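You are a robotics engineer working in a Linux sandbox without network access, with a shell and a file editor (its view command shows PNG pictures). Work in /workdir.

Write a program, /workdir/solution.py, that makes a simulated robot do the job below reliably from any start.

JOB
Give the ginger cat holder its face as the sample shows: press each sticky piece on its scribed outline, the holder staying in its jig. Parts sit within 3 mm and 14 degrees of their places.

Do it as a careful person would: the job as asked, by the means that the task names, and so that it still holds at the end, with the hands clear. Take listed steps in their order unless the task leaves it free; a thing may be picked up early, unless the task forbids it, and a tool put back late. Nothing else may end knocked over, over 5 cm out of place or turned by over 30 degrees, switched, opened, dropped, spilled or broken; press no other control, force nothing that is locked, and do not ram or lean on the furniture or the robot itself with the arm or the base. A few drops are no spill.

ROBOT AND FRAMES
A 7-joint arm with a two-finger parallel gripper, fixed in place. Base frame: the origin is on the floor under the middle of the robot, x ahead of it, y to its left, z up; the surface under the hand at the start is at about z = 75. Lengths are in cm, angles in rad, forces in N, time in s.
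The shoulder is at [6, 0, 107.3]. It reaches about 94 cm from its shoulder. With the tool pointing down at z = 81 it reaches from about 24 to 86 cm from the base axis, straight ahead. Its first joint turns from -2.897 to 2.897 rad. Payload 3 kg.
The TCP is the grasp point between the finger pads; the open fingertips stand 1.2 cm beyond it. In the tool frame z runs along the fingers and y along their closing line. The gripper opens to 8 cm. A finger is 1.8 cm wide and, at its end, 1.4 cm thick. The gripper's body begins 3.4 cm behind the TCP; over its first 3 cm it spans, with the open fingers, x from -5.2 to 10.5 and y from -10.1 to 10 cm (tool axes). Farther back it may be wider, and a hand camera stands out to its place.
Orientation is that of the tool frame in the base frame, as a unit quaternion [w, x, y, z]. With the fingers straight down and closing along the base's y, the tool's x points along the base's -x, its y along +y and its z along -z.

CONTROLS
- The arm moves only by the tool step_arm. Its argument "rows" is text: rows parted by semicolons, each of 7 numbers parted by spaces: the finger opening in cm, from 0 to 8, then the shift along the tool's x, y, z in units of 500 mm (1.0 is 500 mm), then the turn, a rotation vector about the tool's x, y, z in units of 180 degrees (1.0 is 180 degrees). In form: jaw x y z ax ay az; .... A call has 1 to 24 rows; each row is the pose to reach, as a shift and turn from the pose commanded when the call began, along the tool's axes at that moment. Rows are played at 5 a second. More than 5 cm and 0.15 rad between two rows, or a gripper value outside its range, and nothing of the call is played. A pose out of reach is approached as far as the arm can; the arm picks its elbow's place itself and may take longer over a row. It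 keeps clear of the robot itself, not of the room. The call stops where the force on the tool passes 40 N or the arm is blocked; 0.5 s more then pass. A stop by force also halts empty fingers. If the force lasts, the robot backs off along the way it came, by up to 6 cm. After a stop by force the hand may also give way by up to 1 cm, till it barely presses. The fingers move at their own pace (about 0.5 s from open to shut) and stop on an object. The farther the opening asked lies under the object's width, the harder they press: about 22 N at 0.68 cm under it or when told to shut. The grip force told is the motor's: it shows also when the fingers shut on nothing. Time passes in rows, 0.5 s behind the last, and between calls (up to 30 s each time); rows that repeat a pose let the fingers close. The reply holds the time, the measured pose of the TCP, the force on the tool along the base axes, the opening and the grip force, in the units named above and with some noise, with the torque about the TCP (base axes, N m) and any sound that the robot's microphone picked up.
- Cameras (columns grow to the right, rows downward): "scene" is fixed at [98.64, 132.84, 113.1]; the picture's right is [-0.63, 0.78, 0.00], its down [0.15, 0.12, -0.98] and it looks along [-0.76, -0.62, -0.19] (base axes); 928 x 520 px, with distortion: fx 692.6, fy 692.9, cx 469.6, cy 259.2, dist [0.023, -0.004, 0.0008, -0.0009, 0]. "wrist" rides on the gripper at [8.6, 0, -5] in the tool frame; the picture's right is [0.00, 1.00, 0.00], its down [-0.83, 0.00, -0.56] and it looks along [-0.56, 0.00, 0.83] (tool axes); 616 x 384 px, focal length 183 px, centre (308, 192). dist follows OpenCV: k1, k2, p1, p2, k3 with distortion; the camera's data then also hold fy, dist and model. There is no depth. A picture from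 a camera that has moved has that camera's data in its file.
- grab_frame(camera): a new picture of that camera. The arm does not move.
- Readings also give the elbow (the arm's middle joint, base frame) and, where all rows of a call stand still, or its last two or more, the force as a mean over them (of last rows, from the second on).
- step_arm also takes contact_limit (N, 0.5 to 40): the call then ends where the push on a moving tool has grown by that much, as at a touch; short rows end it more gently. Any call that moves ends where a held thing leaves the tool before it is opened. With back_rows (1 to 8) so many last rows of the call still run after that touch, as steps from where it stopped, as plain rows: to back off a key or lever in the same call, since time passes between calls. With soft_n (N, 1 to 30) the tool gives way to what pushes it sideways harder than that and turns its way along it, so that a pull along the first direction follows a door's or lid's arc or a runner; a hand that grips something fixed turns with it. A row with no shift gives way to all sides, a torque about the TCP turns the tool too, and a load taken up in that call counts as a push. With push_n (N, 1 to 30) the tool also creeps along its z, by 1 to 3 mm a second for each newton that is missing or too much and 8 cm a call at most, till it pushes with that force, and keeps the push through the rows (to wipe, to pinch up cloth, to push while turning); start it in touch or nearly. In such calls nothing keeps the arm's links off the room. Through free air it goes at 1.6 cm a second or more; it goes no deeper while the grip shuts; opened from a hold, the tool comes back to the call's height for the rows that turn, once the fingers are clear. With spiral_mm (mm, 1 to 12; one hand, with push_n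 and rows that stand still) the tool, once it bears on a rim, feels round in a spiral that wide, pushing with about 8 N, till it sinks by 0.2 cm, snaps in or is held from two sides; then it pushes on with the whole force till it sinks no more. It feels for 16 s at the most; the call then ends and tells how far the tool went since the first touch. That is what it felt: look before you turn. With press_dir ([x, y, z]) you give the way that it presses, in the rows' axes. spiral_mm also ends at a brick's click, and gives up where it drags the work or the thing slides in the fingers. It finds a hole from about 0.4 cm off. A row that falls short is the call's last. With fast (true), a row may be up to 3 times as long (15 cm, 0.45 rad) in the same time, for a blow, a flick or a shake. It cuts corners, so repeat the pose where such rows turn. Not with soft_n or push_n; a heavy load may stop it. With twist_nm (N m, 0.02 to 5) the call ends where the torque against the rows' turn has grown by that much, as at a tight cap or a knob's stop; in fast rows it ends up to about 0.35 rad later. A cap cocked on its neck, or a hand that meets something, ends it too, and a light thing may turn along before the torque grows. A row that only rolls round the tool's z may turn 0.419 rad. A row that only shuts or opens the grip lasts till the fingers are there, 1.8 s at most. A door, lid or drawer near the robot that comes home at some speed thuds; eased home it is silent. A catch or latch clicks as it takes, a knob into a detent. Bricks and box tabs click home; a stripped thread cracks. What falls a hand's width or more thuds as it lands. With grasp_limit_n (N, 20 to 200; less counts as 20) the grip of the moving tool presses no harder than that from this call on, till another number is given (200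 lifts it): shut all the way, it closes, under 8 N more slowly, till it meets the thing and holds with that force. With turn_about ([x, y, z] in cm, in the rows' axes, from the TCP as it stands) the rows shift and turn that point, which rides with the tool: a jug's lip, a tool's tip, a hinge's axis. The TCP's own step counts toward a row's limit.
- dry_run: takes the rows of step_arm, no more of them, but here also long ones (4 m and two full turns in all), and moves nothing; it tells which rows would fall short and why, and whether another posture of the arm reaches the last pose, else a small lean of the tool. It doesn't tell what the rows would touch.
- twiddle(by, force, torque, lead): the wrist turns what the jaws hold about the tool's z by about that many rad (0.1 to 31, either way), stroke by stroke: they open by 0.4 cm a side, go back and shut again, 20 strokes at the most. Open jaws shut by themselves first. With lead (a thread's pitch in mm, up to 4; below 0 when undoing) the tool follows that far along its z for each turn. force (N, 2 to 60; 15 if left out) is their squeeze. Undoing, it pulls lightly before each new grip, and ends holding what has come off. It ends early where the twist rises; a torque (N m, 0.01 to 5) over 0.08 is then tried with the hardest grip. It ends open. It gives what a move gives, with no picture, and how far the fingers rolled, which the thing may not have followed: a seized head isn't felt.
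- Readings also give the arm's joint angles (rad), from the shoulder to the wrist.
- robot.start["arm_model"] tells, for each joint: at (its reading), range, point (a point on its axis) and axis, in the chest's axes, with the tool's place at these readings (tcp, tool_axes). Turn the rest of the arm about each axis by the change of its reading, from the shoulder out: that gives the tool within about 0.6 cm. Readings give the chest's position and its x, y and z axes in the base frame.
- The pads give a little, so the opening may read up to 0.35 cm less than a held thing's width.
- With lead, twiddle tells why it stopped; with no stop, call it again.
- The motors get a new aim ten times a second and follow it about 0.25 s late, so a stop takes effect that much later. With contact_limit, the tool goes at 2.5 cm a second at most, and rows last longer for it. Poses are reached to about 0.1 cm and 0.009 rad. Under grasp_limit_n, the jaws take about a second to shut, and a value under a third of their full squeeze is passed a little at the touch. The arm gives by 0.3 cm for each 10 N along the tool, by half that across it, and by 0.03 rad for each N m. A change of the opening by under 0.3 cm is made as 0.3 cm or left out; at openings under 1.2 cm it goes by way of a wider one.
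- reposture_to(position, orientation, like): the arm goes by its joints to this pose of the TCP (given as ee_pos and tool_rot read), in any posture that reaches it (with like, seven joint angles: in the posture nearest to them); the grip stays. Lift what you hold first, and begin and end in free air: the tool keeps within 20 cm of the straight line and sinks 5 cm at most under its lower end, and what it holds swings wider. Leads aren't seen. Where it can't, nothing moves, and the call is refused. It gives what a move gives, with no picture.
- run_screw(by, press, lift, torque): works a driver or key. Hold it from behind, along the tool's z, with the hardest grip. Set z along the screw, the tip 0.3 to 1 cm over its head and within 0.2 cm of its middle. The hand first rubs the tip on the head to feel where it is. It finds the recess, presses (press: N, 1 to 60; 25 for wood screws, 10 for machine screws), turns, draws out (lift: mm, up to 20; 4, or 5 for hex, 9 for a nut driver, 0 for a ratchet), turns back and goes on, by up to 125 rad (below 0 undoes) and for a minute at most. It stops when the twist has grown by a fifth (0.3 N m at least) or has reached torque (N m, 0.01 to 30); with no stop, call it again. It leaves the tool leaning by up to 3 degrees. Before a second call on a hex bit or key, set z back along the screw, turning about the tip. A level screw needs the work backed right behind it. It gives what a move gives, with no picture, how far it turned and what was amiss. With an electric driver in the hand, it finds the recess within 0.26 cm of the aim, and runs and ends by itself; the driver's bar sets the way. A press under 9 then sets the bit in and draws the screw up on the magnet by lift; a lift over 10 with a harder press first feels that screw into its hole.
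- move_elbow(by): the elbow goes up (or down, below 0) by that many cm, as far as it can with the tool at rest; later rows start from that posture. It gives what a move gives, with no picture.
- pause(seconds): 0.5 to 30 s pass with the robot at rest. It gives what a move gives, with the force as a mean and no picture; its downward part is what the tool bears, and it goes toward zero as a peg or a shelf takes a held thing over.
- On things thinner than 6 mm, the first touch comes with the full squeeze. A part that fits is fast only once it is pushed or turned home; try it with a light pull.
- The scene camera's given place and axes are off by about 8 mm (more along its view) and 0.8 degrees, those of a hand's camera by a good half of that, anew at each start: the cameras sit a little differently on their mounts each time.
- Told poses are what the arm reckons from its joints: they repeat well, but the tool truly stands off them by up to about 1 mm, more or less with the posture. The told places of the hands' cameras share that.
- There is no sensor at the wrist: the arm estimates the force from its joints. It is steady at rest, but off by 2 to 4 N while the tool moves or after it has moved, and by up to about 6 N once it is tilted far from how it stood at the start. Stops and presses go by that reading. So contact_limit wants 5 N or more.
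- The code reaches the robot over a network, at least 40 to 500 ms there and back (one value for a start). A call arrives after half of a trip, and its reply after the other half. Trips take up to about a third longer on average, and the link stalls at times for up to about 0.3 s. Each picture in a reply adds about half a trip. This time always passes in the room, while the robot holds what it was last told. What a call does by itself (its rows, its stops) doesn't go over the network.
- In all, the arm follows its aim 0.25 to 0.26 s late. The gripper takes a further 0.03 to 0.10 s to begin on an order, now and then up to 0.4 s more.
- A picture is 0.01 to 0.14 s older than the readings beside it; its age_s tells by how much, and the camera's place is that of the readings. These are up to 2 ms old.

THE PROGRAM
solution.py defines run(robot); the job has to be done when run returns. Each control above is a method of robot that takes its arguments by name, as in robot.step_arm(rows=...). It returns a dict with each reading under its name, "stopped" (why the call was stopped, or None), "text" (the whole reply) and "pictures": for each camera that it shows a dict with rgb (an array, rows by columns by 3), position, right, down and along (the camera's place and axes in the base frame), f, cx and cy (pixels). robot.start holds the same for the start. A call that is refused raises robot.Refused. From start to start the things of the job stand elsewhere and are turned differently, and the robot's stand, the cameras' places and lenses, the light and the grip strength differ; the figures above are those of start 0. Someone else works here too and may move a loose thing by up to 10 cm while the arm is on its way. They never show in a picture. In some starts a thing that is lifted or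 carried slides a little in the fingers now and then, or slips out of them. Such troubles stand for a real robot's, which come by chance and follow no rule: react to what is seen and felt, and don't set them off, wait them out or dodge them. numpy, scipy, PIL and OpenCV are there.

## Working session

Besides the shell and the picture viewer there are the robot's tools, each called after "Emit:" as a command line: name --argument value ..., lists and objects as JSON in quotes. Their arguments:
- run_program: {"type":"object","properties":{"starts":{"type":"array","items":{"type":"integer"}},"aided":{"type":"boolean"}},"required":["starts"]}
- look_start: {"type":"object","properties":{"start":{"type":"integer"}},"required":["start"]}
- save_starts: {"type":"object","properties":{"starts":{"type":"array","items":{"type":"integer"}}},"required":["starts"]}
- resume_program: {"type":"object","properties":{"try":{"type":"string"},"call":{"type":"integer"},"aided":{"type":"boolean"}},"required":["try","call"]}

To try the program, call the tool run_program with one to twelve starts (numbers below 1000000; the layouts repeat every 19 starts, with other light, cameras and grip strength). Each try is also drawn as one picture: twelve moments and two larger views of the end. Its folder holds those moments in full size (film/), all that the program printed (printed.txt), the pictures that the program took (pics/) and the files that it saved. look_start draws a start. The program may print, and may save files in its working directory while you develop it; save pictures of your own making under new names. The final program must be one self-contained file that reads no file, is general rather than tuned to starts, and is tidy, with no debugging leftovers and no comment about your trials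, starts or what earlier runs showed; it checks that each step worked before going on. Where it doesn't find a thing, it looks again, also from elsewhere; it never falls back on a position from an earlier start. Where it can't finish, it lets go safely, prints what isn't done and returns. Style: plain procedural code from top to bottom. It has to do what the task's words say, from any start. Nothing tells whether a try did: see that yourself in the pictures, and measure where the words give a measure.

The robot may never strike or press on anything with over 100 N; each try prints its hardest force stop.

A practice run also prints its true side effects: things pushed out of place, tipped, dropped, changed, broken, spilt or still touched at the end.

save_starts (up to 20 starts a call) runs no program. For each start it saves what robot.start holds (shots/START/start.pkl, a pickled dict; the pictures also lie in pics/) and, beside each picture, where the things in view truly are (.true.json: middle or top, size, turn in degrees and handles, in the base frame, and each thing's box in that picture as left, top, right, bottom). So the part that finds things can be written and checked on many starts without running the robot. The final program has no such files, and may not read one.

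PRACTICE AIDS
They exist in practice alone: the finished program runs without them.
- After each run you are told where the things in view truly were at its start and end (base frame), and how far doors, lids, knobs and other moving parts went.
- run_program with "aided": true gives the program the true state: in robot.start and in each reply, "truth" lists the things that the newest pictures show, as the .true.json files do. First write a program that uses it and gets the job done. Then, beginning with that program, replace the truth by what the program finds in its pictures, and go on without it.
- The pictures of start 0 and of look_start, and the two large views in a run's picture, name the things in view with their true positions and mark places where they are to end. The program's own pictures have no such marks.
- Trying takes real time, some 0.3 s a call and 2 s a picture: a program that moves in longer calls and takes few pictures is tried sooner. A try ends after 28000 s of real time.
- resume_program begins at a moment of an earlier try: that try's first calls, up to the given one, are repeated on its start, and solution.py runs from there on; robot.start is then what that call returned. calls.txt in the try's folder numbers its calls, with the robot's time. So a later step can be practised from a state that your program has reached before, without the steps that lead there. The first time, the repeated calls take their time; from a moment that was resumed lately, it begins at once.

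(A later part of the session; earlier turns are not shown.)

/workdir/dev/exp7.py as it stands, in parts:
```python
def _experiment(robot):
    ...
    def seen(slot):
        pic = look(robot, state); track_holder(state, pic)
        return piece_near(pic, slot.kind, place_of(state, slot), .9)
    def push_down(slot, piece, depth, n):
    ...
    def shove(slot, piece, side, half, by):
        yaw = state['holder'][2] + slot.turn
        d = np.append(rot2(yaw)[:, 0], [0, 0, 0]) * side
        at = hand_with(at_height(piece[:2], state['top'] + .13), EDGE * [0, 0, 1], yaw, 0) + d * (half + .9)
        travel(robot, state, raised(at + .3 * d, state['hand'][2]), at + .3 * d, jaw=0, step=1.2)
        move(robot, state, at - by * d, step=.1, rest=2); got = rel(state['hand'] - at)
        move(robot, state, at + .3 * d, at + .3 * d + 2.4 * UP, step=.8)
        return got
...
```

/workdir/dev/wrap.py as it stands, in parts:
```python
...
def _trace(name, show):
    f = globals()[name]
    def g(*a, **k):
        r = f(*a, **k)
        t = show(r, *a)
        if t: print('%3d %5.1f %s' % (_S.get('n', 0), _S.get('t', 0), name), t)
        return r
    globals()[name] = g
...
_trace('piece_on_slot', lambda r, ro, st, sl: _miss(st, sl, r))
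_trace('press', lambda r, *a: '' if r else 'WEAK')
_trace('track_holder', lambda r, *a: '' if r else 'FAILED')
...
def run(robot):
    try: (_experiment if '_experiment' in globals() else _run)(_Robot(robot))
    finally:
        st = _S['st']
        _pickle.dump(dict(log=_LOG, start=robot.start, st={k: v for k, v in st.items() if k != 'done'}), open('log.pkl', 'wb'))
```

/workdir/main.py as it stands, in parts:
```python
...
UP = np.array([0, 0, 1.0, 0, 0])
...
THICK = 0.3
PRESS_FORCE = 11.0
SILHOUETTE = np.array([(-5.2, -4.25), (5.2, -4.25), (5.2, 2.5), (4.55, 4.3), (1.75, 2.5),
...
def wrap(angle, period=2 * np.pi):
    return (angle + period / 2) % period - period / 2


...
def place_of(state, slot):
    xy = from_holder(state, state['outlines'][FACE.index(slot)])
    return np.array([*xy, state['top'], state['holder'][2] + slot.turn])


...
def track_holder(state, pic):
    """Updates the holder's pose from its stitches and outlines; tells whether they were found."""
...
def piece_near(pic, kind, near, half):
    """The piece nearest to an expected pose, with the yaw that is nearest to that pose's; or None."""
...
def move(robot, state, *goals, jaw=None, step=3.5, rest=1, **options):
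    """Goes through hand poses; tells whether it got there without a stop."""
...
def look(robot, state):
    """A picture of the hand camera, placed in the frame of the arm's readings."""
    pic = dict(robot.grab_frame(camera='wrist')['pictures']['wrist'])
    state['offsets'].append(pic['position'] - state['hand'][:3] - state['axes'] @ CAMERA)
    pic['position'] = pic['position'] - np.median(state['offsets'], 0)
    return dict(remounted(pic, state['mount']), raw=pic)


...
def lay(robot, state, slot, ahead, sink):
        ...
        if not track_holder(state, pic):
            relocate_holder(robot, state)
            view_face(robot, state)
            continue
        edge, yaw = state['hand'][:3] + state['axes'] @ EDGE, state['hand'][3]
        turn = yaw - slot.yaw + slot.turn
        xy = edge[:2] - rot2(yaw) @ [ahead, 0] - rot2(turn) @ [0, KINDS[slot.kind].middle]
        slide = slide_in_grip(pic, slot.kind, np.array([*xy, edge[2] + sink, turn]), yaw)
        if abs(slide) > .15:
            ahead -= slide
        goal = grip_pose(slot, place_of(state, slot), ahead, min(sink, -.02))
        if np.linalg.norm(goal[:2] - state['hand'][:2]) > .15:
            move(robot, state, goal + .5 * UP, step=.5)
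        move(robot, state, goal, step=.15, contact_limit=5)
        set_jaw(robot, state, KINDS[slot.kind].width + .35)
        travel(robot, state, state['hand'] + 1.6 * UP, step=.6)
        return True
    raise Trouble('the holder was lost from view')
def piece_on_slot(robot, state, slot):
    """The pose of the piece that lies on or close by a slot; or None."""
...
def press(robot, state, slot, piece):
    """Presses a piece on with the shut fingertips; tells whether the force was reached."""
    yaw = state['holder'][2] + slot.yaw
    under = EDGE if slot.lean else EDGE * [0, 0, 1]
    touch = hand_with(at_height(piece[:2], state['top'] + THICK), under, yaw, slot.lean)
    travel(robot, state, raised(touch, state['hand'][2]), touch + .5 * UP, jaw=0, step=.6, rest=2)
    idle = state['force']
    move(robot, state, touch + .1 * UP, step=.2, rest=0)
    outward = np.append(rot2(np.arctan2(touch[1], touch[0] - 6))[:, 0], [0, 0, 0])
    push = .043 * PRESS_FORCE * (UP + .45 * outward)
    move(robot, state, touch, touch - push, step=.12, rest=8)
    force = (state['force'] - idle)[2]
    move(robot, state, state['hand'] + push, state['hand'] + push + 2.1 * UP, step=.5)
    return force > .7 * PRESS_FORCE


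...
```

View /tmp/a.png

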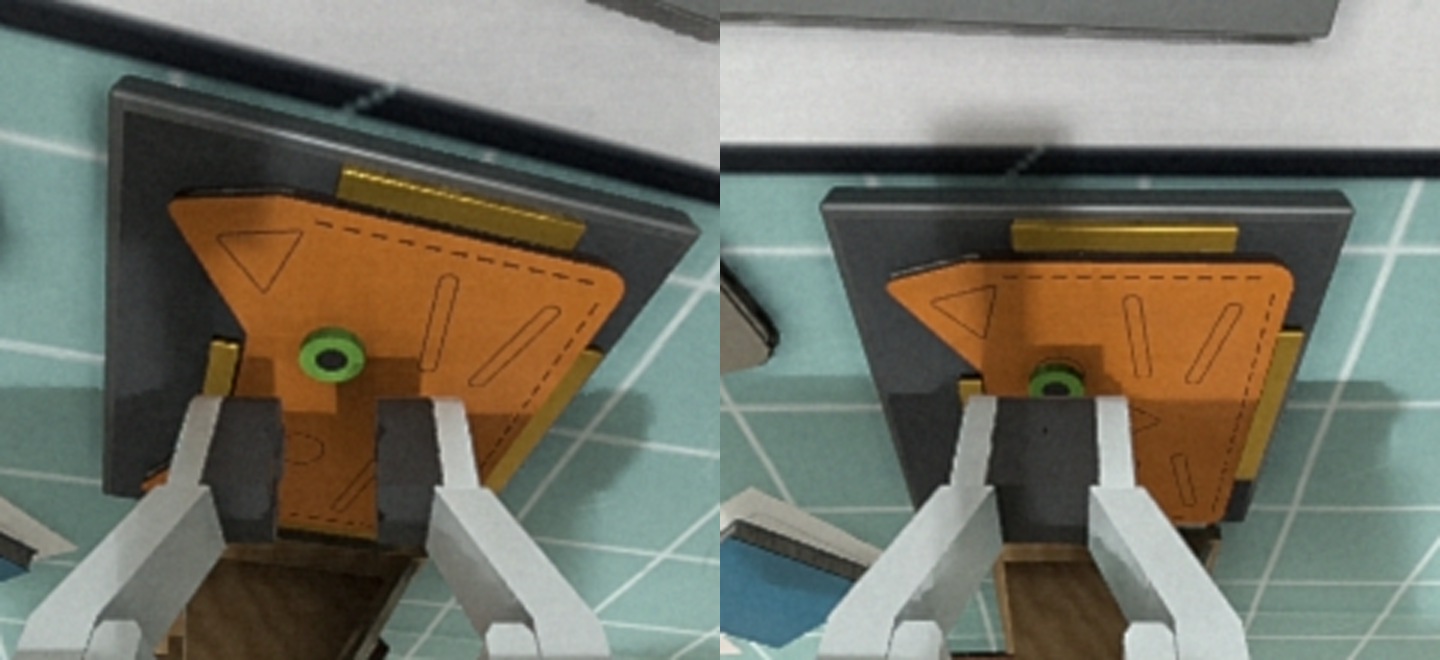

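```bash
cd /workdir; python - <<'E'
import re,pickle
s=open('main.py').read()
s=s.replace("PRESS_FORCE = 11.0","PRESS_FORCE = 20.0")
s=s.replace("push = .043 * PRESS_FORCE * (UP + .45 * outward)\n    move(robot, state, touch, touch - push, step=.12, rest=8)","push = .057 * PRESS_FORCE * (UP + .3 * outward)\n    move(robot, state, touch, touch - push, step=.15, rest=7)")
s=s.replace("""    force = (state['force'] - idle)[2]
""","""    force = (state['force'] - idle)[2]
    state['pressed with'] = state['force'] - idle
""")
s=s.replace("""        if abs(slide) > .15:
            ahead -= slide""","""        if abs(slide - .1) > .12:
            ahead -= slide - .1""")
open('main.py','w').write(s)
e=open('dev/exp7.py').read()
e=e.replace("""        pic = look(robot, state); track_holder(state, pic)
        return piece_near(pic, slot.kind, place_of(state, slot), .9)""","""        return piece_on_slot(robot, state, slot)""")
e=e.replace("move(robot, state, at + .3 * d, at + .3 * d + 2.4 * UP, step=.8)","move(robot, state, at + .3 * d, at + .3 * d + 1 * UP, at - d * (half + .9) + 2.4 * UP, step=.8)")
open('dev/exp7.py','w').write(e)
w=open('dev/wrap.py').read()
w=w.replace("_trace('press', lambda r, *a: '' if r else 'WEAK')","_trace('press', lambda r, ro, st, *a: '%s %s' % (st.get('pressed with'), '' if r else 'WEAK'))")
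w=w.replace("(_experiment if '_experiment' in globals() else _run)","(_experiment if '_experiment' in globals() and 'truth' in robot.start else _run)")
open('dev/wrap.py','w').write(w)
E
cat main.py dev/wrap.py dev/exp7.py > solution.py; python -c "import ast;ast.parse(open('solution.py').read())"; nproc
```

```text
2
```

Emit:
run_program --starts '[4]' --aided true

```text
start 4: the program ran to its end; ended at 223 s after 132 calls; force stops 0; side effects: none; picture: runs/013_start4/film.png
truly, at the start (base frame, cm): nose patch middle [17.6, 65.2, 76.6], turned -2.0 degrees; eye patch middle [14.0, 65.4, 76.6], turned -2.0 degrees; eye patch middle [21.2, 65.1, 76.6], turned -2.0 degrees; ear patch middle [15.7, 60.7, 76.6], turned -2.0 degrees; ear patch middle [20.5, 60.5, 76.6], turned -2.0 degrees; cream whisker middle [13.7, 55.2, 76.6], turned 88.0 degrees; cream whisker middle [17.3, 55.0, 76.6], turned 88.0 degrees; cream whisker middle [20.9, 54.9, 76.6], turned 88.0 degrees; cream whisker middle [24.5, 54.8, 76.6], turned 88.0 degrees; sample middle [-11.2, 55.2, 79.9], turned 0.0 degrees; brown whisker middle [-20.4, 59.4, 75.6], turned 164.0 degrees; rivet press ram middle [-35.0, 69.0, 89.5], slid to -0.0 (shut 0.0, open 2.6); brown whisker middle [-20.6, 61.3, 75.6], turned 28.0 degrees; brown whisker middle [-25.4, 58.8, 75.6], turned 28.0 degrees; brown cat holder middle [-23.0, 59.4, 75.3], turned -174.0 degrees; rivet press lever middle [-38.4, 72.9, 103.9], turned to -0.0 degrees (shut 0.0, open 55.0)
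truly, at the end (base frame, cm): nose patch middle [17.6, 65.2, 76.6], turned -2.0 degrees; eye patch middle [14.0, 65.4, 76.6], turned -2.0 degrees; eye patch middle [3.4, 56.6, 76.4], turned -6.0 degrees; ear patch middle [15.7, 60.7, 76.6], turned -2.0 degrees; ear patch middle [20.5, 60.6, 76.6], turned -2.0 degrees; cream whisker middle [5.5, 53.0, 76.4], turned 167.0 degrees; cream whisker middle [17.3, 55.1, 76.6], turned 88.0 degrees; cream whisker middle [20.9, 55.0, 76.6], turned 88.0 degrees; cream whisker middle [24.5, 54.9, 76.6], turned 88.0 degrees; ginger cat holder middle [2.3, 55.9, 76.0], turned 1.0 degrees; steel jig plate middle [2.2, 56.0, 75.5], turned 0.0 degrees; sample middle [-11.2, 55.2, 79.9], turned 0.0 degrees; leather patch middle [5.4, 68.7, 75.6], turned -165.0 degrees; patch rest middle [19.2, 59.6, 75.7], turned -2.0 degrees; leather patch middle [5.6, 68.7, 75.4], turned -164.0 degrees; leather patch middle [5.2, 68.8, 75.3], turned -166.0 degrees
truly, parts that move: rivet press ram slides from 0 (shut) to 26 (open) mm: -0 at the start, -0 to -0 on the way, -0 at the end; rivet press lever turns from 0 (shut) to 55 (open) degrees: -0 at the start, -0 to -0 on the way, -0 at the end
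0 H[ 2.31 55.97 -0.36]
eye depth 0.2 3 F [-0.48  0.45  5.24] H at [-0.08  0.  ] piece at [-0.6 -0. ] hand 0.32 z 0.01 holder moved 0.17 piece slid 0.14
 59  93.4 piece_on_slot [-0.48  0.02] 0 H[ 2.32 56.   -0.34]
 63 100.2 piece_on_slot [-0.64  0.03] -0 H[ 2.14 56.01  0.03]
eye depth 0.6 5 F [ 3.73 -0.21 13.54] H at [0.1  0.02] piece at [-0.49  0.01] hand -0.38 z 0.00 holder moved -0.17 piece slid -0.16
 67 107.8 piece_on_slot [-0.61  0.03] -0 H[ 2.13 56.02  0.08]
 71 114.5 piece_on_slot [-0.41  0.05] -0 H[ 2.34 56.    0.05]
eye depth 0.9 5 F [-0.52 -0.51 16.91] H at [-0.09  0.05] piece at [-0.62  0.02] hand 0.32 z -0.01 holder moved 0.21 piece slid 0.20
 75 122.7 piece_on_slot [-0.37 -0.02] 0 H[ 2.28 55.99 -0.06]
 79 129.3 piece_on_slot [-0.53  0.01] -0 H[ 2.14 55.98  0.2 ]
eye depth 1.2 5 F [ 1.3  -0.47 24.08] H at [0.06 0.01] piece at [-0.38 -0.02] hand -0.33 z 0.03 holder moved -0.13 piece slid -0.16
 83 139.5 piece_on_slot [-0.51 -0.02] -0 H[ 2.13 56.    0.25]
 87 146.2 piece_on_slot [-0.35  0.03] -0 H[ 2.33 55.98  0.08]
eye depth 0.6 18 F [-1.27 -1.6  12.55] H at [-0.09  0.02] piece at [-0.52 -0.02] hand 0.33 z 0.00 holder moved 0.20 piece slid 0.16
 91 153.0 piece_on_slot [-0.65  0.03] -0 H[ 2.31 55.98  0.1 ]
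eye depth 0 0 F None H at [0.12 0.01] piece at [-0.36  0.02] hand -0.33 z -0.02 holder moved -0.02 piece slid -0.30
 93 156.8 measure_piece lower right whisker [ 11.35  -0.76  76.46 -91.32]
 96 161.4 pick [ 0.93 -0.05] gap 0.37
 99 166.0 slide_in_grip 0.16
103 170.8 piece_on_slot [0.02 0.02] 1 H[ 2.33 55.92  0.09]
107 177.8 piece_on_slot [0.03 0.02] 0 H[ 2.12 55.99 -0.07]
whisker depth 0 0 F None H at [ 0.12 -0.06] piece at [0.01 0.04] hand -0.28 z 0.00 holder moved -0.21 piece slid 0.01
111 185.1 piece_on_slot [0.04 0.02] 1 H[ 2.16 55.99 -0.15]
115 192.0 piece_on_slot [ 0.19 -0.01] -1 H[ 2.27 55.89  0.9 ]
whisker depth 0.6 5 F [ 1.5   1.24 10.39] H at [-0.06  0.02] piece at [0.02 0.03] hand 0.30 z -0.01 holder moved 0.12 piece slid 0.16
119 199.4 piece_on_slot [ 0.23 -0.05] 1 H[ 2.29 55.86  1.01]
123 206.2 piece_on_slot [ 0.25 -0.02] 0 H[ 2.15 55.94  0.28]
whisker depth 0.9 5 F [ 1.68 -1.59 16.8 ] H at [ 0.08 -0.12] piece at [ 0.22 -0.03] hand -0.26 z 0.04 holder moved -0.14 piece slid 0.01
127 213.0 piece_on_slot [ 0.25 -0.  ] -1 H[ 2.16 55.93  0.27]
131 220.0 piece_on_slot [ 0.4  -0.05] -0 H[ 2.29 55.9   0.8 ]
whisker depth 0.3 5 F [-0.84 -0.89  5.06] H at [-0.06 -0.05] piece at [0.23 0.01] hand 0.26 z 0.02 holder moved 0.13 piece slid 0.15
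```

```bash
cd /workdir; grep -v piece_on_slot runs/013_start4/printed.txt; echo; cat runs/011_start2/printed.txt; cat dev/exp6.py
```

```text
 13  19.6 calibrate True m[ 0.46  0.    0.19 -0.04 -0.14 -0.5 ] H[ 2.2  55.97  0.28] top 76.20 dev 0.01
 19  29.2 calibrate True m[ 0.41 -0.05  0.2  -0.28 -0.04 -0.27] H[ 2.22 55.98  0.13] top 76.26 dev 0.03
 23  35.3 search_pieces ear:[18.1  4.3 76.6] [13.4  4.4 76.6] nose:[15.4  9.4 76.2] eye:[19.   9.1 76.4] [11.8  9.3 76.4] whisker:[11.5 -0.8 76.4] [15.  -0.9 76.4] [18.6 -1.  76.5] [ 6.  -1.6 75.8]
 25  40.4 measure_piece right eye [18.96  9.21 76.46 -0.13]
 28  45.0 pick [ 0.87 -0.01] gap 1.21
 31  48.8 slide_in_grip 0.20
eye depth 0 0 F None H at [0.02 0.02] piece at [0.05 0.08] hand -0.31 z 0.02 holder moved 0.01 piece slid -0.36
eye depth 0.05 3 F [-1.7   1.94  0.02] H at [ 0.03 -0.  ] piece at [-0.3   0.08] hand -0.38 z 0.07 holder moved -0.10 piece slid -0.27
eye depth 0.2 3 F [-0.48  0.45  5.24] H at [-0.08  0.  ] piece at [-0.6 -0. ] hand 0.32 z 0.01 holder moved 0.17 piece slid 0.14
eye depth 0.6 5 F [ 3.73 -0.21 13.54] H at [0.1  0.02] piece at [-0.49  0.01] hand -0.38 z 0.00 holder moved -0.17 piece slid -0.16
eye depth 0.9 5 F [-0.52 -0.51 16.91] H at [-0.09  0.05] piece at [-0.62  0.02] hand 0.32 z -0.01 holder moved 0.21 piece slid 0.20
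eye depth 1.2 5 F [ 1.3  -0.47 24.08] H at [0.06 0.01] piece at [-0.38 -0.02] hand -0.33 z 0.03 holder moved -0.13 piece slid -0.16
eye depth 0.6 18 F [-1.27 -1.6  12.55] H at [-0.09  0.02] piece at [-0.52 -0.02] hand 0.33 z 0.00 holder moved 0.20 piece slid 0.16
eye depth 0 0 F None H at [0.12 0.01] piece at [-0.36  0.02] hand -0.33 z -0.02 holder moved -0.02 piece slid -0.30
 93 156.8 measure_piece lower right whisker [ 11.35  -0.76  76.46 -91.32]
 96 161.4 pick [ 0.93 -0.05] gap 0.37
 99 166.0 slide_in_grip 0.16
whisker depth 0 0 F None H at [ 0.12 -0.06] piece at [0.01 0.04] hand -0.28 z 0.00 holder moved -0.21 piece slid 0.01
whisker depth 0.6 5 F [ 1.5   1.24 10.39] H at [-0.06  0.02] piece at [0.02 0.03] hand 0.30 z -0.01 holder moved 0.12 piece slid 0.16
whisker depth 0.9 5 F [ 1.68 -1.59 16.8 ] H at [ 0.08 -0.12] piece at [ 0.22 -0.03] hand -0.26 z 0.04 holder moved -0.14 piece slid 0.01
whisker depth 0.3 5 F [-0.84 -0.89  5.06] H at [-0.06 -0.05] piece at [0.23 0.01] hand 0.26 z 0.02 holder moved 0.13 piece slid 0.15

 13  21.7 calibrate True m[ 0.13  0.25 -0.4  -0.67  0.02  0.24] H[ 2.29 65.9   0.05] top 76.20 dev 0.01
 19  33.6 calibrate True m[ 0.1   0.25 -0.38 -0.66  0.09  0.36] H[ 2.3  65.91 -0.03] top 76.20 dev 0.01
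 23  40.2 search_pieces ear:[18.8  3.6 76.5] [14.1  4.  76.7] nose:[16.4  8.8 76.2] eye:[19.9  8.4 76.4] [12.7  9.  76.4] whisker:[11.8 -1.1 76.4] [15.4 -1.4 76.4] [19.  -1.8 76.6] [ 6.   0.2 75.7] [ 6.  -1.6 75.7] [27.2  5.5 75.1]
 25  45.3 measure_piece nose [16.37  8.77 76.4  -3.56]
 28  51.0 pick [0.89 0.  ] gap 0.93
 31  55.1 slide_in_grip 0.10
 35  60.8 piece_on_slot [0.04 0.02] -3 H[ 2.31 65.91 -0.12]
   push 0.5 0.35 True F [ 0.44 -0.29  7.39] off [-0.05 -0.02  0.  ] ]
 39  70.2 piece_on_slot [0.01 0.04] 1 H[ 2.32 65.9  -0.06]
   pull True [-0.48 -0.19 -1.72] 0.95 0.4399999999999977 [([2.3, 64.7, 76.8], -2.0, 1), ([2.3, 66.0, 76.0], 0.0, 0)]
 48  82.9 piece_on_slot [ 0.11 -0.04] -3 H[ 2.37 65.86 -0.23]
   push 0.9 0.35 True F [ 0.18  2.86 16.07] off [-0.04 -0.07 -0.03] ]
 52  92.7 piece_on_slot [ 0.11 -0.08] -3 H[ 2.33 65.79 -0.09]
   pull True [ 0.41  1.51 -1.63] 0.95 0.36999999999999034 [([2.5, 64.3, 76.7], -2.0, 1), ([2.2, 65.9, 76.0], 0.0, 0)]
 61 105.8 piece_on_slot [ 0.01 -0.03] 5 H[ 2.34 65.85  0.11]
   push 1.3 0.35 True F [ 0.33  1.1  23.48] off [ 0.02 -0.09 -0.04] ]
 65 116.2 piece_on_slot [ 0.02 -0.03] 1 H[ 2.31 65.83 -0.09]
   pull True [-0.24  0.05 -0.26] 0.95 0.39000000000000057 [([2.3, 64.5, 76.7], 1.0, 1), ([2.3, 65.9, 76.3], 0.0, 0)]
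 74 128.6 piece_on_slot [ 0.   -0.01] 3 H[ 2.29 65.98 -0.5 ]
   push 1.8 0.35 False F [ 1.32  0.83 34.16] off [ 0.03 -0.04 -0.08] 
   STOP 77 stopped in row 4: the force on the tool passed its limit at 40 N (the readings are from after the stop); the commanded pose is now the measured one
 80 141.2 piece_on_slot [ 0.03 -0.25] -1 H[ 2.19 65.8  -0.06]
   pull True [ 0.59 -1.07 -1.32] 0.95 0.4399999999999977 [([2.2, 64.2, 76.8], 0.0, 2), ([2.1, 65.9, 76.0], 0.0, 0)]
 89 154.7 piece_on_slot [0.11 0.06] -1 H[ 2.21 65.83 -0.04]
 91 157.8 measure_piece left eye [20.01  8.5  76.4  -4.96]
 95 164.6 pick [ 0.91 -0.01] gap 1.20
 98 169.1 slide_in_grip 0.10
102 174.5 piece_on_slot [0.02 0.06] 0 H[ 2.23 65.82 -0.03]
   push 0.9 0.35 True F [ 1.17  0.07 13.53] off [-0.01 -0.04 -0.02] N
106 184.3 piece_on_slot [-0.02  0.06] 0 H[ 2.17 65.8  -0.01]
   pull True [ 0.44  0.09 -1.61] 1.2 0.45000000000000284 [([0.3, 66.6, 76.8], 1.0, 1), ([2.1, 65.8, 76.0], 0.0, 0)]
115 197.9 piece_on_slot [-0.    0.03] 0 H[ 2.2  65.78 -0.02]
def _experiment(robot):
    state = {'jaw': 8.0, 'top': TABLE + JIG_HEIGHT, 'mount': np.zeros(6), 'offsets': [], 'loose': {}, 'done': []}
    note(state, robot.start)
    learn_holder(robot, state); state['rest yaw'] = state['holder'][2]
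    def rel(v): return np.r_[v[:2] @ rot2(state['holder'][2]), v[2]]
    def truth(name):
        T = robot.grab_frame(camera='wrist')['truth']
        return [(t['centre'], t['yaw'], t['tilt']) for t in T if t['name'] in (name, 'ginger cat holder') and np.linalg.norm(np.array(t['centre'][:2]) - state['holder'][:2]) < 7]
    def push_down(slot, piece, depth, slant, n):
        yaw = state['holder'][2] + slot.yaw
        touch = hand_with(at_height(piece[:2], state['top'] + THICK), EDGE * [0, 0, 1], yaw, 0)
        travel(robot, state, raised(touch, state['hand'][2]), touch + .3 * UP, jaw=0, step=.8, rest=3)
        idle = state['force']; h0 = state['hand']
        outward = np.append(rot2(np.arctan2(touch[1], touch[0] - 6))[:, 0], [0, 0, 0])
        push = depth * (UP + slant * outward)
        ok = move(robot, state, touch, touch - push, step=.2, rest=n)
        print('   push', depth, slant, ok, 'F', rel(state['force'] - idle), 'off', rel(state['hand'] - touch), _LOG[-1]['reply']['text'][-1:] if ok else '')
        move(robot, state, state['hand'] + push * ok, state['hand'] + push * ok + 2.1 * UP, step=.5)
    def pull(slot, piece):
        k = KINDS[slot.kind]; g = grip_pose(slot, piece, .88, -.03)
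        travel(robot, state, raised(g, state['hand'][2]), g + .6 * UP, jaw=k.width + .7, step=.8)
        move(robot, state, g, step=.2); set_jaw(robot, state, k.hold); f = state['force']
        ok = move(robot, state, g + .45 * UP, step=.08, rest=2)
        print('   pull', ok, rel(state['force'] - f), state['gap'], state['hand'][2] - g[2], truth(slot.kind + ' patch'))
        g = grip_pose(slot, place_of(state, slot), .88, -.03)
        move(robot, state, g, step=.15); set_jaw(robot, state, k.width + .4); move(robot, state, g + 1.6 * UP)
    for slot, depths in ((FACE[2], (.5, .9, 1.3, 1.8)), (FACE[3], (.9,))):
        piece = next_piece(robot, state, slot)
        lay(robot, state, slot, *pick(robot, state, slot, piece))
        piece = piece_on_slot(robot, state, slot)
        for depth in depths:
            push_down(slot, piece, depth, .35, 12); piece = piece_on_slot(robot, state, slot)
            pull(slot, piece); piece = piece_on_slot(robot, state, slot)
        state['done'].append(slot)
    withdraw(robot, state)
```

View /workdir/runs/013_start4/film.png

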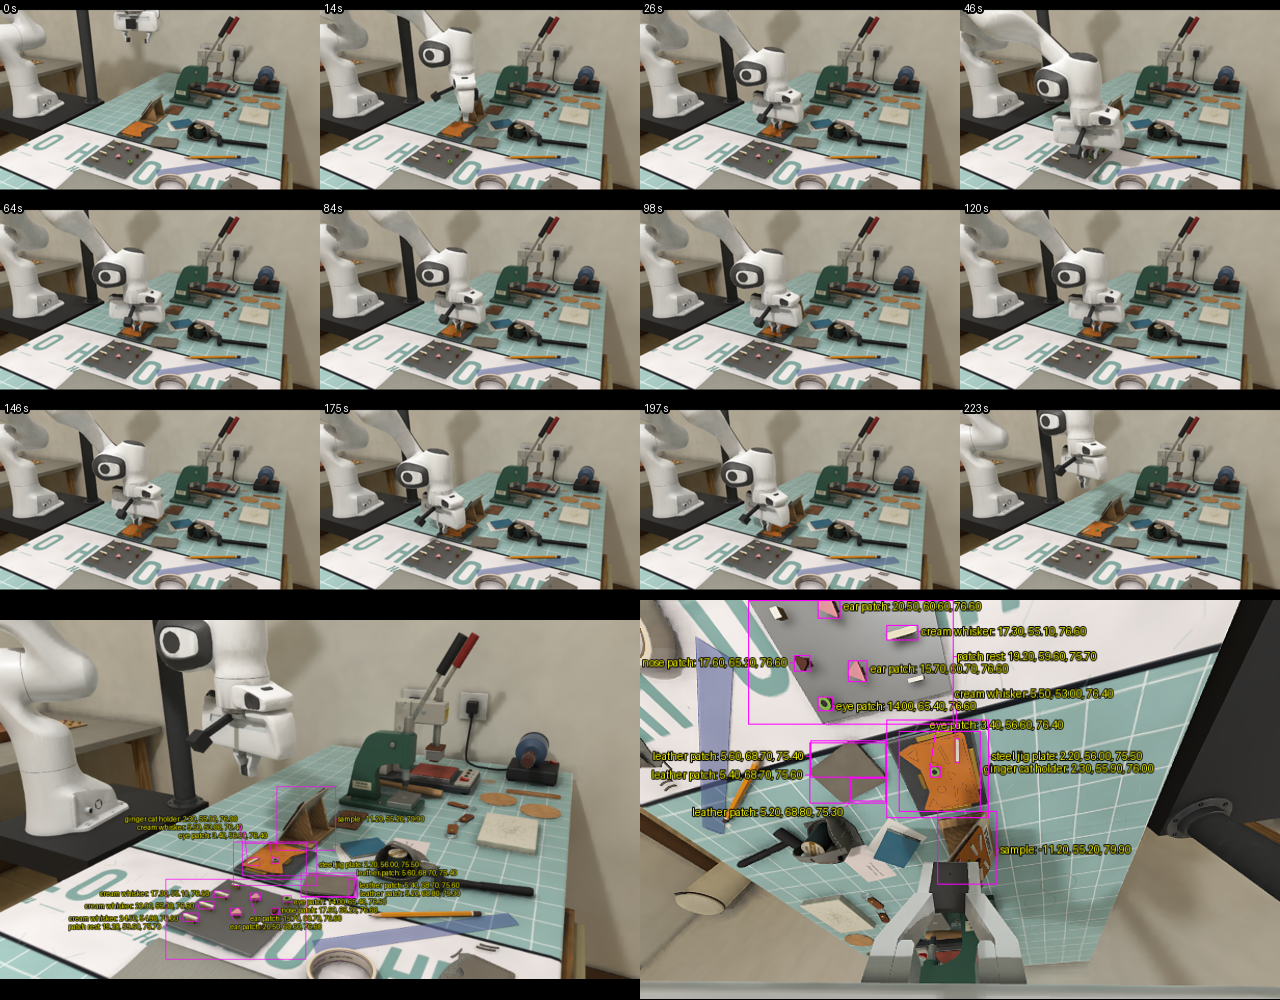

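```bash
cd /workdir; ls start0/pics shots/4 shots/4/pics; python - <<'E'
import json,glob
for f in glob.glob('shots/4/pics/*.true.json')[:2]:
    d=json.load(open(f))
    print(f, type(d))
    for t in (d if isinstance(d,list) else d.get('things',d)): print(t)
E
cat runs/009_start0/printed.txt | tail -30; cat runs/008_start0/printed.txt | tail -30
```

```text
shots/4:
pics
start.pkl

shots/4/pics:
000_scene.json
000_scene.png
000_scene.true.json
000_wrist.json
000_wrist.png
000_wrist.true.json

start0/pics:
000_scene.json
000_scene.png
000_wrist.json
000_wrist.png
shots/4/pics/000_wrist.true.json <class 'dict'>
{'name': 'nose patch', 'centre': [17.6, 65.2, 76.6], 'size': [1.2, 1.0, 0.3], 'yaw': -2.0, 'tilt': 0, 'foot_top_z': [76.4, 76.7]}
{'name': 'eye patch', 'centre': [14.0, 65.4, 76.6], 'size': [1.3, 1.3, 0.3], 'yaw': -2.0, 'tilt': 0, 'foot_top_z': [76.4, 76.7]}
{'name': 'eye patch', 'centre': [21.2, 65.1, 76.6], 'size': [1.3, 1.3, 0.3], 'yaw': -2.0, 'tilt': 0, 'foot_top_z': [76.4, 76.7]}
{'name': 'ear patch', 'centre': [15.7, 60.7, 76.6], 'size': [1.7, 1.4, 0.3], 'yaw': -2.0, 'tilt': 0, 'foot_top_z': [76.4, 76.7]}
{'name': 'ear patch', 'centre': [20.5, 60.5, 76.6], 'size': [1.7, 1.4, 0.3], 'yaw': -2.0, 'tilt': 0, 'foot_top_z': [76.4, 76.7]}
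{'name': 'cream whisker', 'centre': [13.7, 55.2, 76.6], 'size': [2.8, 0.5, 0.3], 'yaw': 88.0, 'tilt': 0, 'foot_top_z': [76.4, 76.7]}
{'name': 'cream whisker', 'centre': [17.3, 55.0, 76.6], 'size': [2.8, 0.5, 0.3], 'yaw': 88.0, 'tilt': 0, 'foot_top_z': [76.4, 76.7]}
{'name': 'cream whisker', 'centre': [20.9, 54.9, 76.6], 'size': [2.8, 0.5, 0.3], 'yaw': 88.0, 'tilt': 0, 'foot_top_z': [76.4, 76.7]}
{'name': 'cream whisker', 'centre': [24.5, 54.8, 76.6], 'size': [2.8, 0.5, 0.3], 'yaw': 88.0, 'tilt': 0, 'foot_top_z': [76.4, 76.7]}
{'name': 'sample', 'centre': [-11.2, 55.2, 79.9], 'size': [11.0, 8.3, 9.9], 'yaw': 0.0, 'tilt': 0, 'foot_top_z': [75.0, 84.9], 'box': [329, 114, 389, 192]}
{'name': 'brown whisker', 'centre': [-20.4, 59.4, 75.6], 'size': [2.6, 0.5, 0.3], 'yaw': 164.0, 'tilt': 0, 'foot_top_z': [75.4, 75.8], 'box': [380, 82, 389, 100]}
{'name': 'rivet press ram', 'centre': [-35.0, 69.0, 89.5], 'moves': 'slides', 'axis': [0.0, 0.0, -1.0], 'now': -0.0, 'shut_open': [0.0, 2.6]}
{'name': 'brown whisker', 'centre': [-20.6, 61.3, 75.6], 'size': [2.6, 0.5, 0.3], 'yaw': 28.0, 'tilt': 0, 'foot_top_z': [75.4, 75.8], 'box': [393, 82, 398, 98]}
{'name': 'brown whisker', 'centre': [-25.4, 58.8, 75.6], 'size': [2.6, 0.5, 0.3], 'yaw': 28.0, 'tilt': 0, 'foot_top_z': [75.4, 75.8], 'box': [385, 46, 391, 65]}
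{'name': 'brown cat holder', 'centre': [-23.0, 59.4, 75.3], 'size': [10.2, 7.5, 0.7], 'yaw': -174.0, 'tilt': 0, 'foot_top_z': [75.0, 75.7], 'box': [362, 31, 416, 108]}
{'name': 'rivet press lever', 'centre': [-38.4, 72.9, 103.9], 'handles': [[-38.4, 76.6, 110.9]], 'moves': 'turns', 'axis': [-1.0, 0.0, 0.0], 'pivot': [-38.4, 66.0, 91.0], 'now': -0.0, 'shut_open': [0.0, 55.0]}
shots/4/pics/000_scene.true.json <class 'dict'>
{'name': 'nose patch', 'centre': [17.6, 65.2, 76.6], 'size': [1.2, 1.0, 0.3], 'yaw': -2.0, 'tilt': 0, 'foot_top_z': [76.4, 76.7], 'box': [392, 417, 403, 426]}
{'name': 'eye patch', 'centre': [14.0, 65.4, 76.6], 'size': [1.3, 1.3, 0.3], 'yaw': -2.0, 'tilt': 0, 'foot_top_z': [76.4, 76.7], 'box': [410, 399, 422, 408]}
{'name': 'eye patch', 'centre': [21.2, 65.1, 76.6], 'size': [1.3, 1.3, 0.3], 'yaw': -2.0, 'tilt': 0, 'foot_top_z': [76.4, 76.7], 'box': [371, 434, 384, 444]}
{'name': 'ear patch', 'centre': [15.7, 60.7, 76.6], 'size': [1.7, 1.4, 0.3], 'yaw': -2.0, 'tilt': 0, 'foot_top_z': [76.4, 76.7], 'box': [362, 395, 377, 405]}
{'name': 'ear patch', 'centre': [20.5, 60.5, 76.6], 'size': [1.7, 1.4, 0.3], 'yaw': -2.0, 'tilt': 0, 'foot_top_z': [76.4, 76.7], 'box': [334, 417, 349, 427]}
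{'name': 'cream whisker', 'centre': [13.7, 55.2, 76.6], 'size': [2.8, 0.5, 0.3], 'yaw': 88.0, 'tilt': 0, 'foot_top_z': [76.4, 76.7], 'box': [331, 377, 352, 387]}
{'name': 'cream whisker', 'centre': [17.3, 55.0, 76.6], 'size': [2.8, 0.5, 0.3], 'yaw': 88.0, 'tilt': 0, 'foot_top_z': [76.4, 76.7], 'box': [310, 392, 332, 401]}
{'name': 'cream whisker', 'centre': [20.9, 54.9, 76.6], 'size': [2.8, 0.5, 0.3], 'yaw': 88.0, 'tilt': 0, 'foot_top_z': [76.4, 76.7], 'box': [288, 407, 310, 418]}
{'name': 'cream whisker', 'centre': [24.5, 54.8, 76.6], 'size': [2.8, 0.5, 0.3], 'yaw': 88.0, 'tilt': 0, 'foot_top_z': [76.4, 76.7], 'box': [264, 424, 287, 436]}
{'name': 'sample', 'centre': [-11.2, 55.2, 79.9], 'size': [11.0, 8.3, 9.9], 'yaw': 0.0, 'tilt': 0, 'foot_top_z': [75.0, 84.9], 'box': [401, 241, 486, 333]}
{'name': 'brown whisker', 'centre': [-20.4, 59.4, 75.6], 'size': [2.6, 0.5, 0.3], 'yaw': 164.0, 'tilt': 0, 'foot_top_z': [75.4, 75.8], 'box': [491, 288, 504, 294]}
{'name': 'rivet press ram', 'centre': [-35.0, 69.0, 89.5], 'moves': 'slides', 'axis': [0.0, 0.0, -1.0], 'now': -0.0, 'shut_open': [0.0, 2.6], 'box': [582, 139, 599, 241]}
{'name': 'brown whisker', 'centre': [-20.6, 61.3, 75.6], 'size': [2.6, 0.5, 0.3], 'yaw': 28.0, 'tilt': 0, 'foot_top_z': [75.4, 75.8]}
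{'name': 'brown whisker', 'centre': [-25.4, 58.8, 75.6], 'size': [2.6, 0.5, 0.3], 'yaw': 28.0, 'tilt': 0, 'foot_top_z': [75.4, 75.8]}
{'name': 'brown cat holder', 'centre': [-23.0, 59.4, 75.3], 'size': [10.2, 7.5, 0.7], 'yaw': -174.0, 'tilt': 0, 'foot_top_z': [75.0, 75.7], 'box': [476, 275, 534, 305]}
{'name': 'rivet press lever', 'centre': [-38.4, 72.9, 103.9], 'handles': [[-38.4, 76.6, 110.9]], 'moves': 'turns', 'axis': [-1.0, 0.0, 0.0], 'pivot': [-38.4, 66.0, 91.0], 'now': -0.0, 'shut_open': [0.0, 55.0], 'box': [583, 18, 679, 162]}
laid [5.43, 61.49, 78.13] F [-1.3, 0.0, -1.8] gap 2.02 0.0 False ([5.3, 61.5, 76.4], 0.0, 0)
PRESS 12 clock: 25.6 | ee_pos: [5.47, 61.75, 77.71] | force: [0.7, 1.0, 11.7] | mean force: [0.75, 0.09, 11.45]
pressed [5.43, 61.34, 77.9] F [0.7, 2.7, -1.3] gap 0.0 16.3 False ([5.3, 61.6, 76.4], 0.0, 0)
   holder [([7.2, 60.8, 76.0], 0.0, 0)]
  push [6.94, 61.55, 77.49] [1.57, 0.82, -0.12] None
  push [6.82, 61.49, 77.48] [1.46, 1.21, 0.11] None
  push [6.78, 61.55, 77.49] [1.27, 1.38, 0.47] None
  push [6.75, 61.52, 77.5] [3.6, 1.03, 0.93] None
  push [6.65, 61.5, 77.49] [3.81, 1.65, 0.82] None
  push [6.64, 61.51, 77.5] [3.94, 1.23, 0.81] None
pushed [7.03, 61.45, 78.96] F [0.4, 0.7, -1.1] gap 0.0 16.4 False ([5.1, 61.6, 76.4], 0.0, 0)
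   holder [([7.0, 60.8, 76.0], 0.0, 0)]
PRESS 10 clock: 55.8 | ee_pos: [10.04, 58.07, 77.49] | force: [-0.2, 0.1, 9.1] | mean force: [-0.68, -1.11, 9.57]
wh lift [10.02, 57.87, 77.61] F [-0.3, 1.2, -0.4] gap 0.36 21.5 False ([10.0, 57.9, 76.5], 166.0, 1)
   holder [([7.0, 60.8, 76.0], 0.0, 0)]
clock: 57.7 | ee_pos: [10.02, 57.87, 77.61] | force: [-0.3, 1.2, -0.4] | mean force: [-0.34, 1.23, -0.41]
PRESS 12 clock: 67.0 | ee_pos: [10.08, 58.22, 77.69] | force: [-0.3, 1.2, 11.8] | mean force: [-0.21, 0.6, 11.13]
wh pressed [10.04, 57.75, 77.79] F [-0.9, 0.6, -3.0] gap 1.5 0.1 False ([10.0, 58.3, 76.4], 166.0, 0)
wh lift2 [10.02, 57.99, 78.06] F [-2.0, 0.6, -2.9] gap 0.42 5.7 False ([9.9, 58.1, 77.0], 166.0, 1)
   holder [([7.0, 60.7, 76.0], 0.0, 0)]
clock: 89.4 | ee_pos: [10.02, 57.99, 78.06] | force: [-2.0, 0.6, -2.9] | mean force: [-2.03, 0.64, -2.85]
PRESS 20 clock: 100.2 | ee_pos: [9.21, 61.85, 77.41] | force: [0.6, -8.1, 18.6] | mean force: [0.62, -7.94, 18.21]
end [9.32, 61.77, 79.39] F [-0.4, 1.1, -3.2] gap 0.0 16.8 False ([5.1, 61.6, 76.4], 0.0, 0)
   holder [([7.0, 60.8, 76.0], 0.0, 0)]
laid [9.06, 61.48, 78.64] F [0.0, 0.0, -2.4] gap 2.04 0.0 False ([8.9, 61.6, 76.4], -6.0, 0)
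PRESS 3 clock: 21.4 | ee_pos: [9.04, 61.51, 77.73] | tool_rot: [0.002, 1.0, -0.003, 0.002] | force: [-0.4, -0.9, 1.9] | mean force: [-0.34, -1.03, 2.13] | moment: [-0.11, 0.16, -0.11] | finger_gap: 0.0 | grasp_force: 15.7 | joint angles: [1.363, 0.674, 0.155, 1.932, -0.192, 0.555, -1.485] | elbow: [10.11, 25.8, 126.89] | joints allow a  {}
lift after 3 [9.06, 61.47, 77.89] F [0.4, 0.0, -1.8] gap 1.23 7.5 False ([8.9, 61.5, 76.8], -6.0, 1)
   holder [([7.2, 61.0, 76.0], 0)] None
PRESS 6 (36.8, [9.01, 61.53, 77.71], [0.0, -2.1, 6.6], [-0.07, -1.68, 5.18], None) {}
lift after 6 [9.02, 61.49, 77.94] F [1.4, 2.1, -1.6] gap 1.23 7.6 False ([9.0, 61.6, 76.8], -6.0, 1)
   holder [([7.2, 61.0, 76.0], 0)] None
PRESS 10 (52.0, [9.0, 61.54, 77.69], [-1.3, -0.8, 8.9], [-0.75, -1.77, 8.41], None) {}
lift after 10 [9.03, 61.44, 77.97] F [-1.3, 2.2, -1.8] gap 1.23 7.9 False ([9.1, 61.5, 76.9], -5.0, 1)
   holder [([7.3, 61.0, 76.0], 0)] None
PRESS 15 clock: 70.2 | ee_pos: [9.01, 61.83, 77.68] | tool_rot: [-0.005, 1.0, -0.003, 0.003] | force: [-0.4, -0.6, 14.2] | mean force: [-0.48, -1.3, 13.09] | moment: [-0.07, -0.04, -0.06] | finger_gap: 0.0 | grasp_force: 15.6 | joint angles: [1.335, 0.681, 0.183, 1.927, -0.232, 0.545, -1.457] | elbow: [10.59, 25.8, 126.68] | joints allow {}
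lift after 15 [9.12, 61.47, 77.94] F [0.1, 2.1, -0.8] gap 1.23 7.4 False ([9.2, 61.5, 76.8], -6.0, 1)
   holder [([7.3, 60.8, 76.0], 0)] None
PRESS 20 (87.2, [9.09, 61.78, 77.74], [0.1, 0.8, 2.8], [0.01, -1.7, 10.01], 'stopped in row 5: the force on the tool passed its limit at 40 N (the readings are from after the stop); the commanded pose is now the measured one') {}
lift after 20 [9.08, 61.59, 77.93] F [-0.8, 0.4, -1.7] gap 1.23 7.4 False ([9.1, 61.7, 76.8], -5.0, 0)
   holder [([7.2, 60.7, 76.0], 0)] None
PRESS 28 (102.5, [8.98, 61.69, 77.67], [-1.5, -0.4, -0.6], [-1.5, -4.34, 12.41], 'stopped in row 6: the force on the tool passed its limit at 44 N (the readings are from after the stop); the commanded pose is now the measured one') {}
lift after 28 [9.03, 61.45, 77.92] F [-0.9, 1.2, -1.5] gap 1.23 8.0 False ([9.1, 61.5, 76.8], -6.0, 0)
   holder [([7.2, 60.5, 76.0], 0)] None
end [9.05, 61.54, 82.42] F [0.1, 1.1, -2.1] gap 2.04 0.2 False ([9.1, 61.6, 76.4], -6.0, 0)
```

```bash
cd /workdir
sed -i 's/PRESS_FORCE = 20.0/PRESS_FORCE = 16.0/' main.py; cat main.py dev/wrap.py > solution.py
```

```text
(no output)
```

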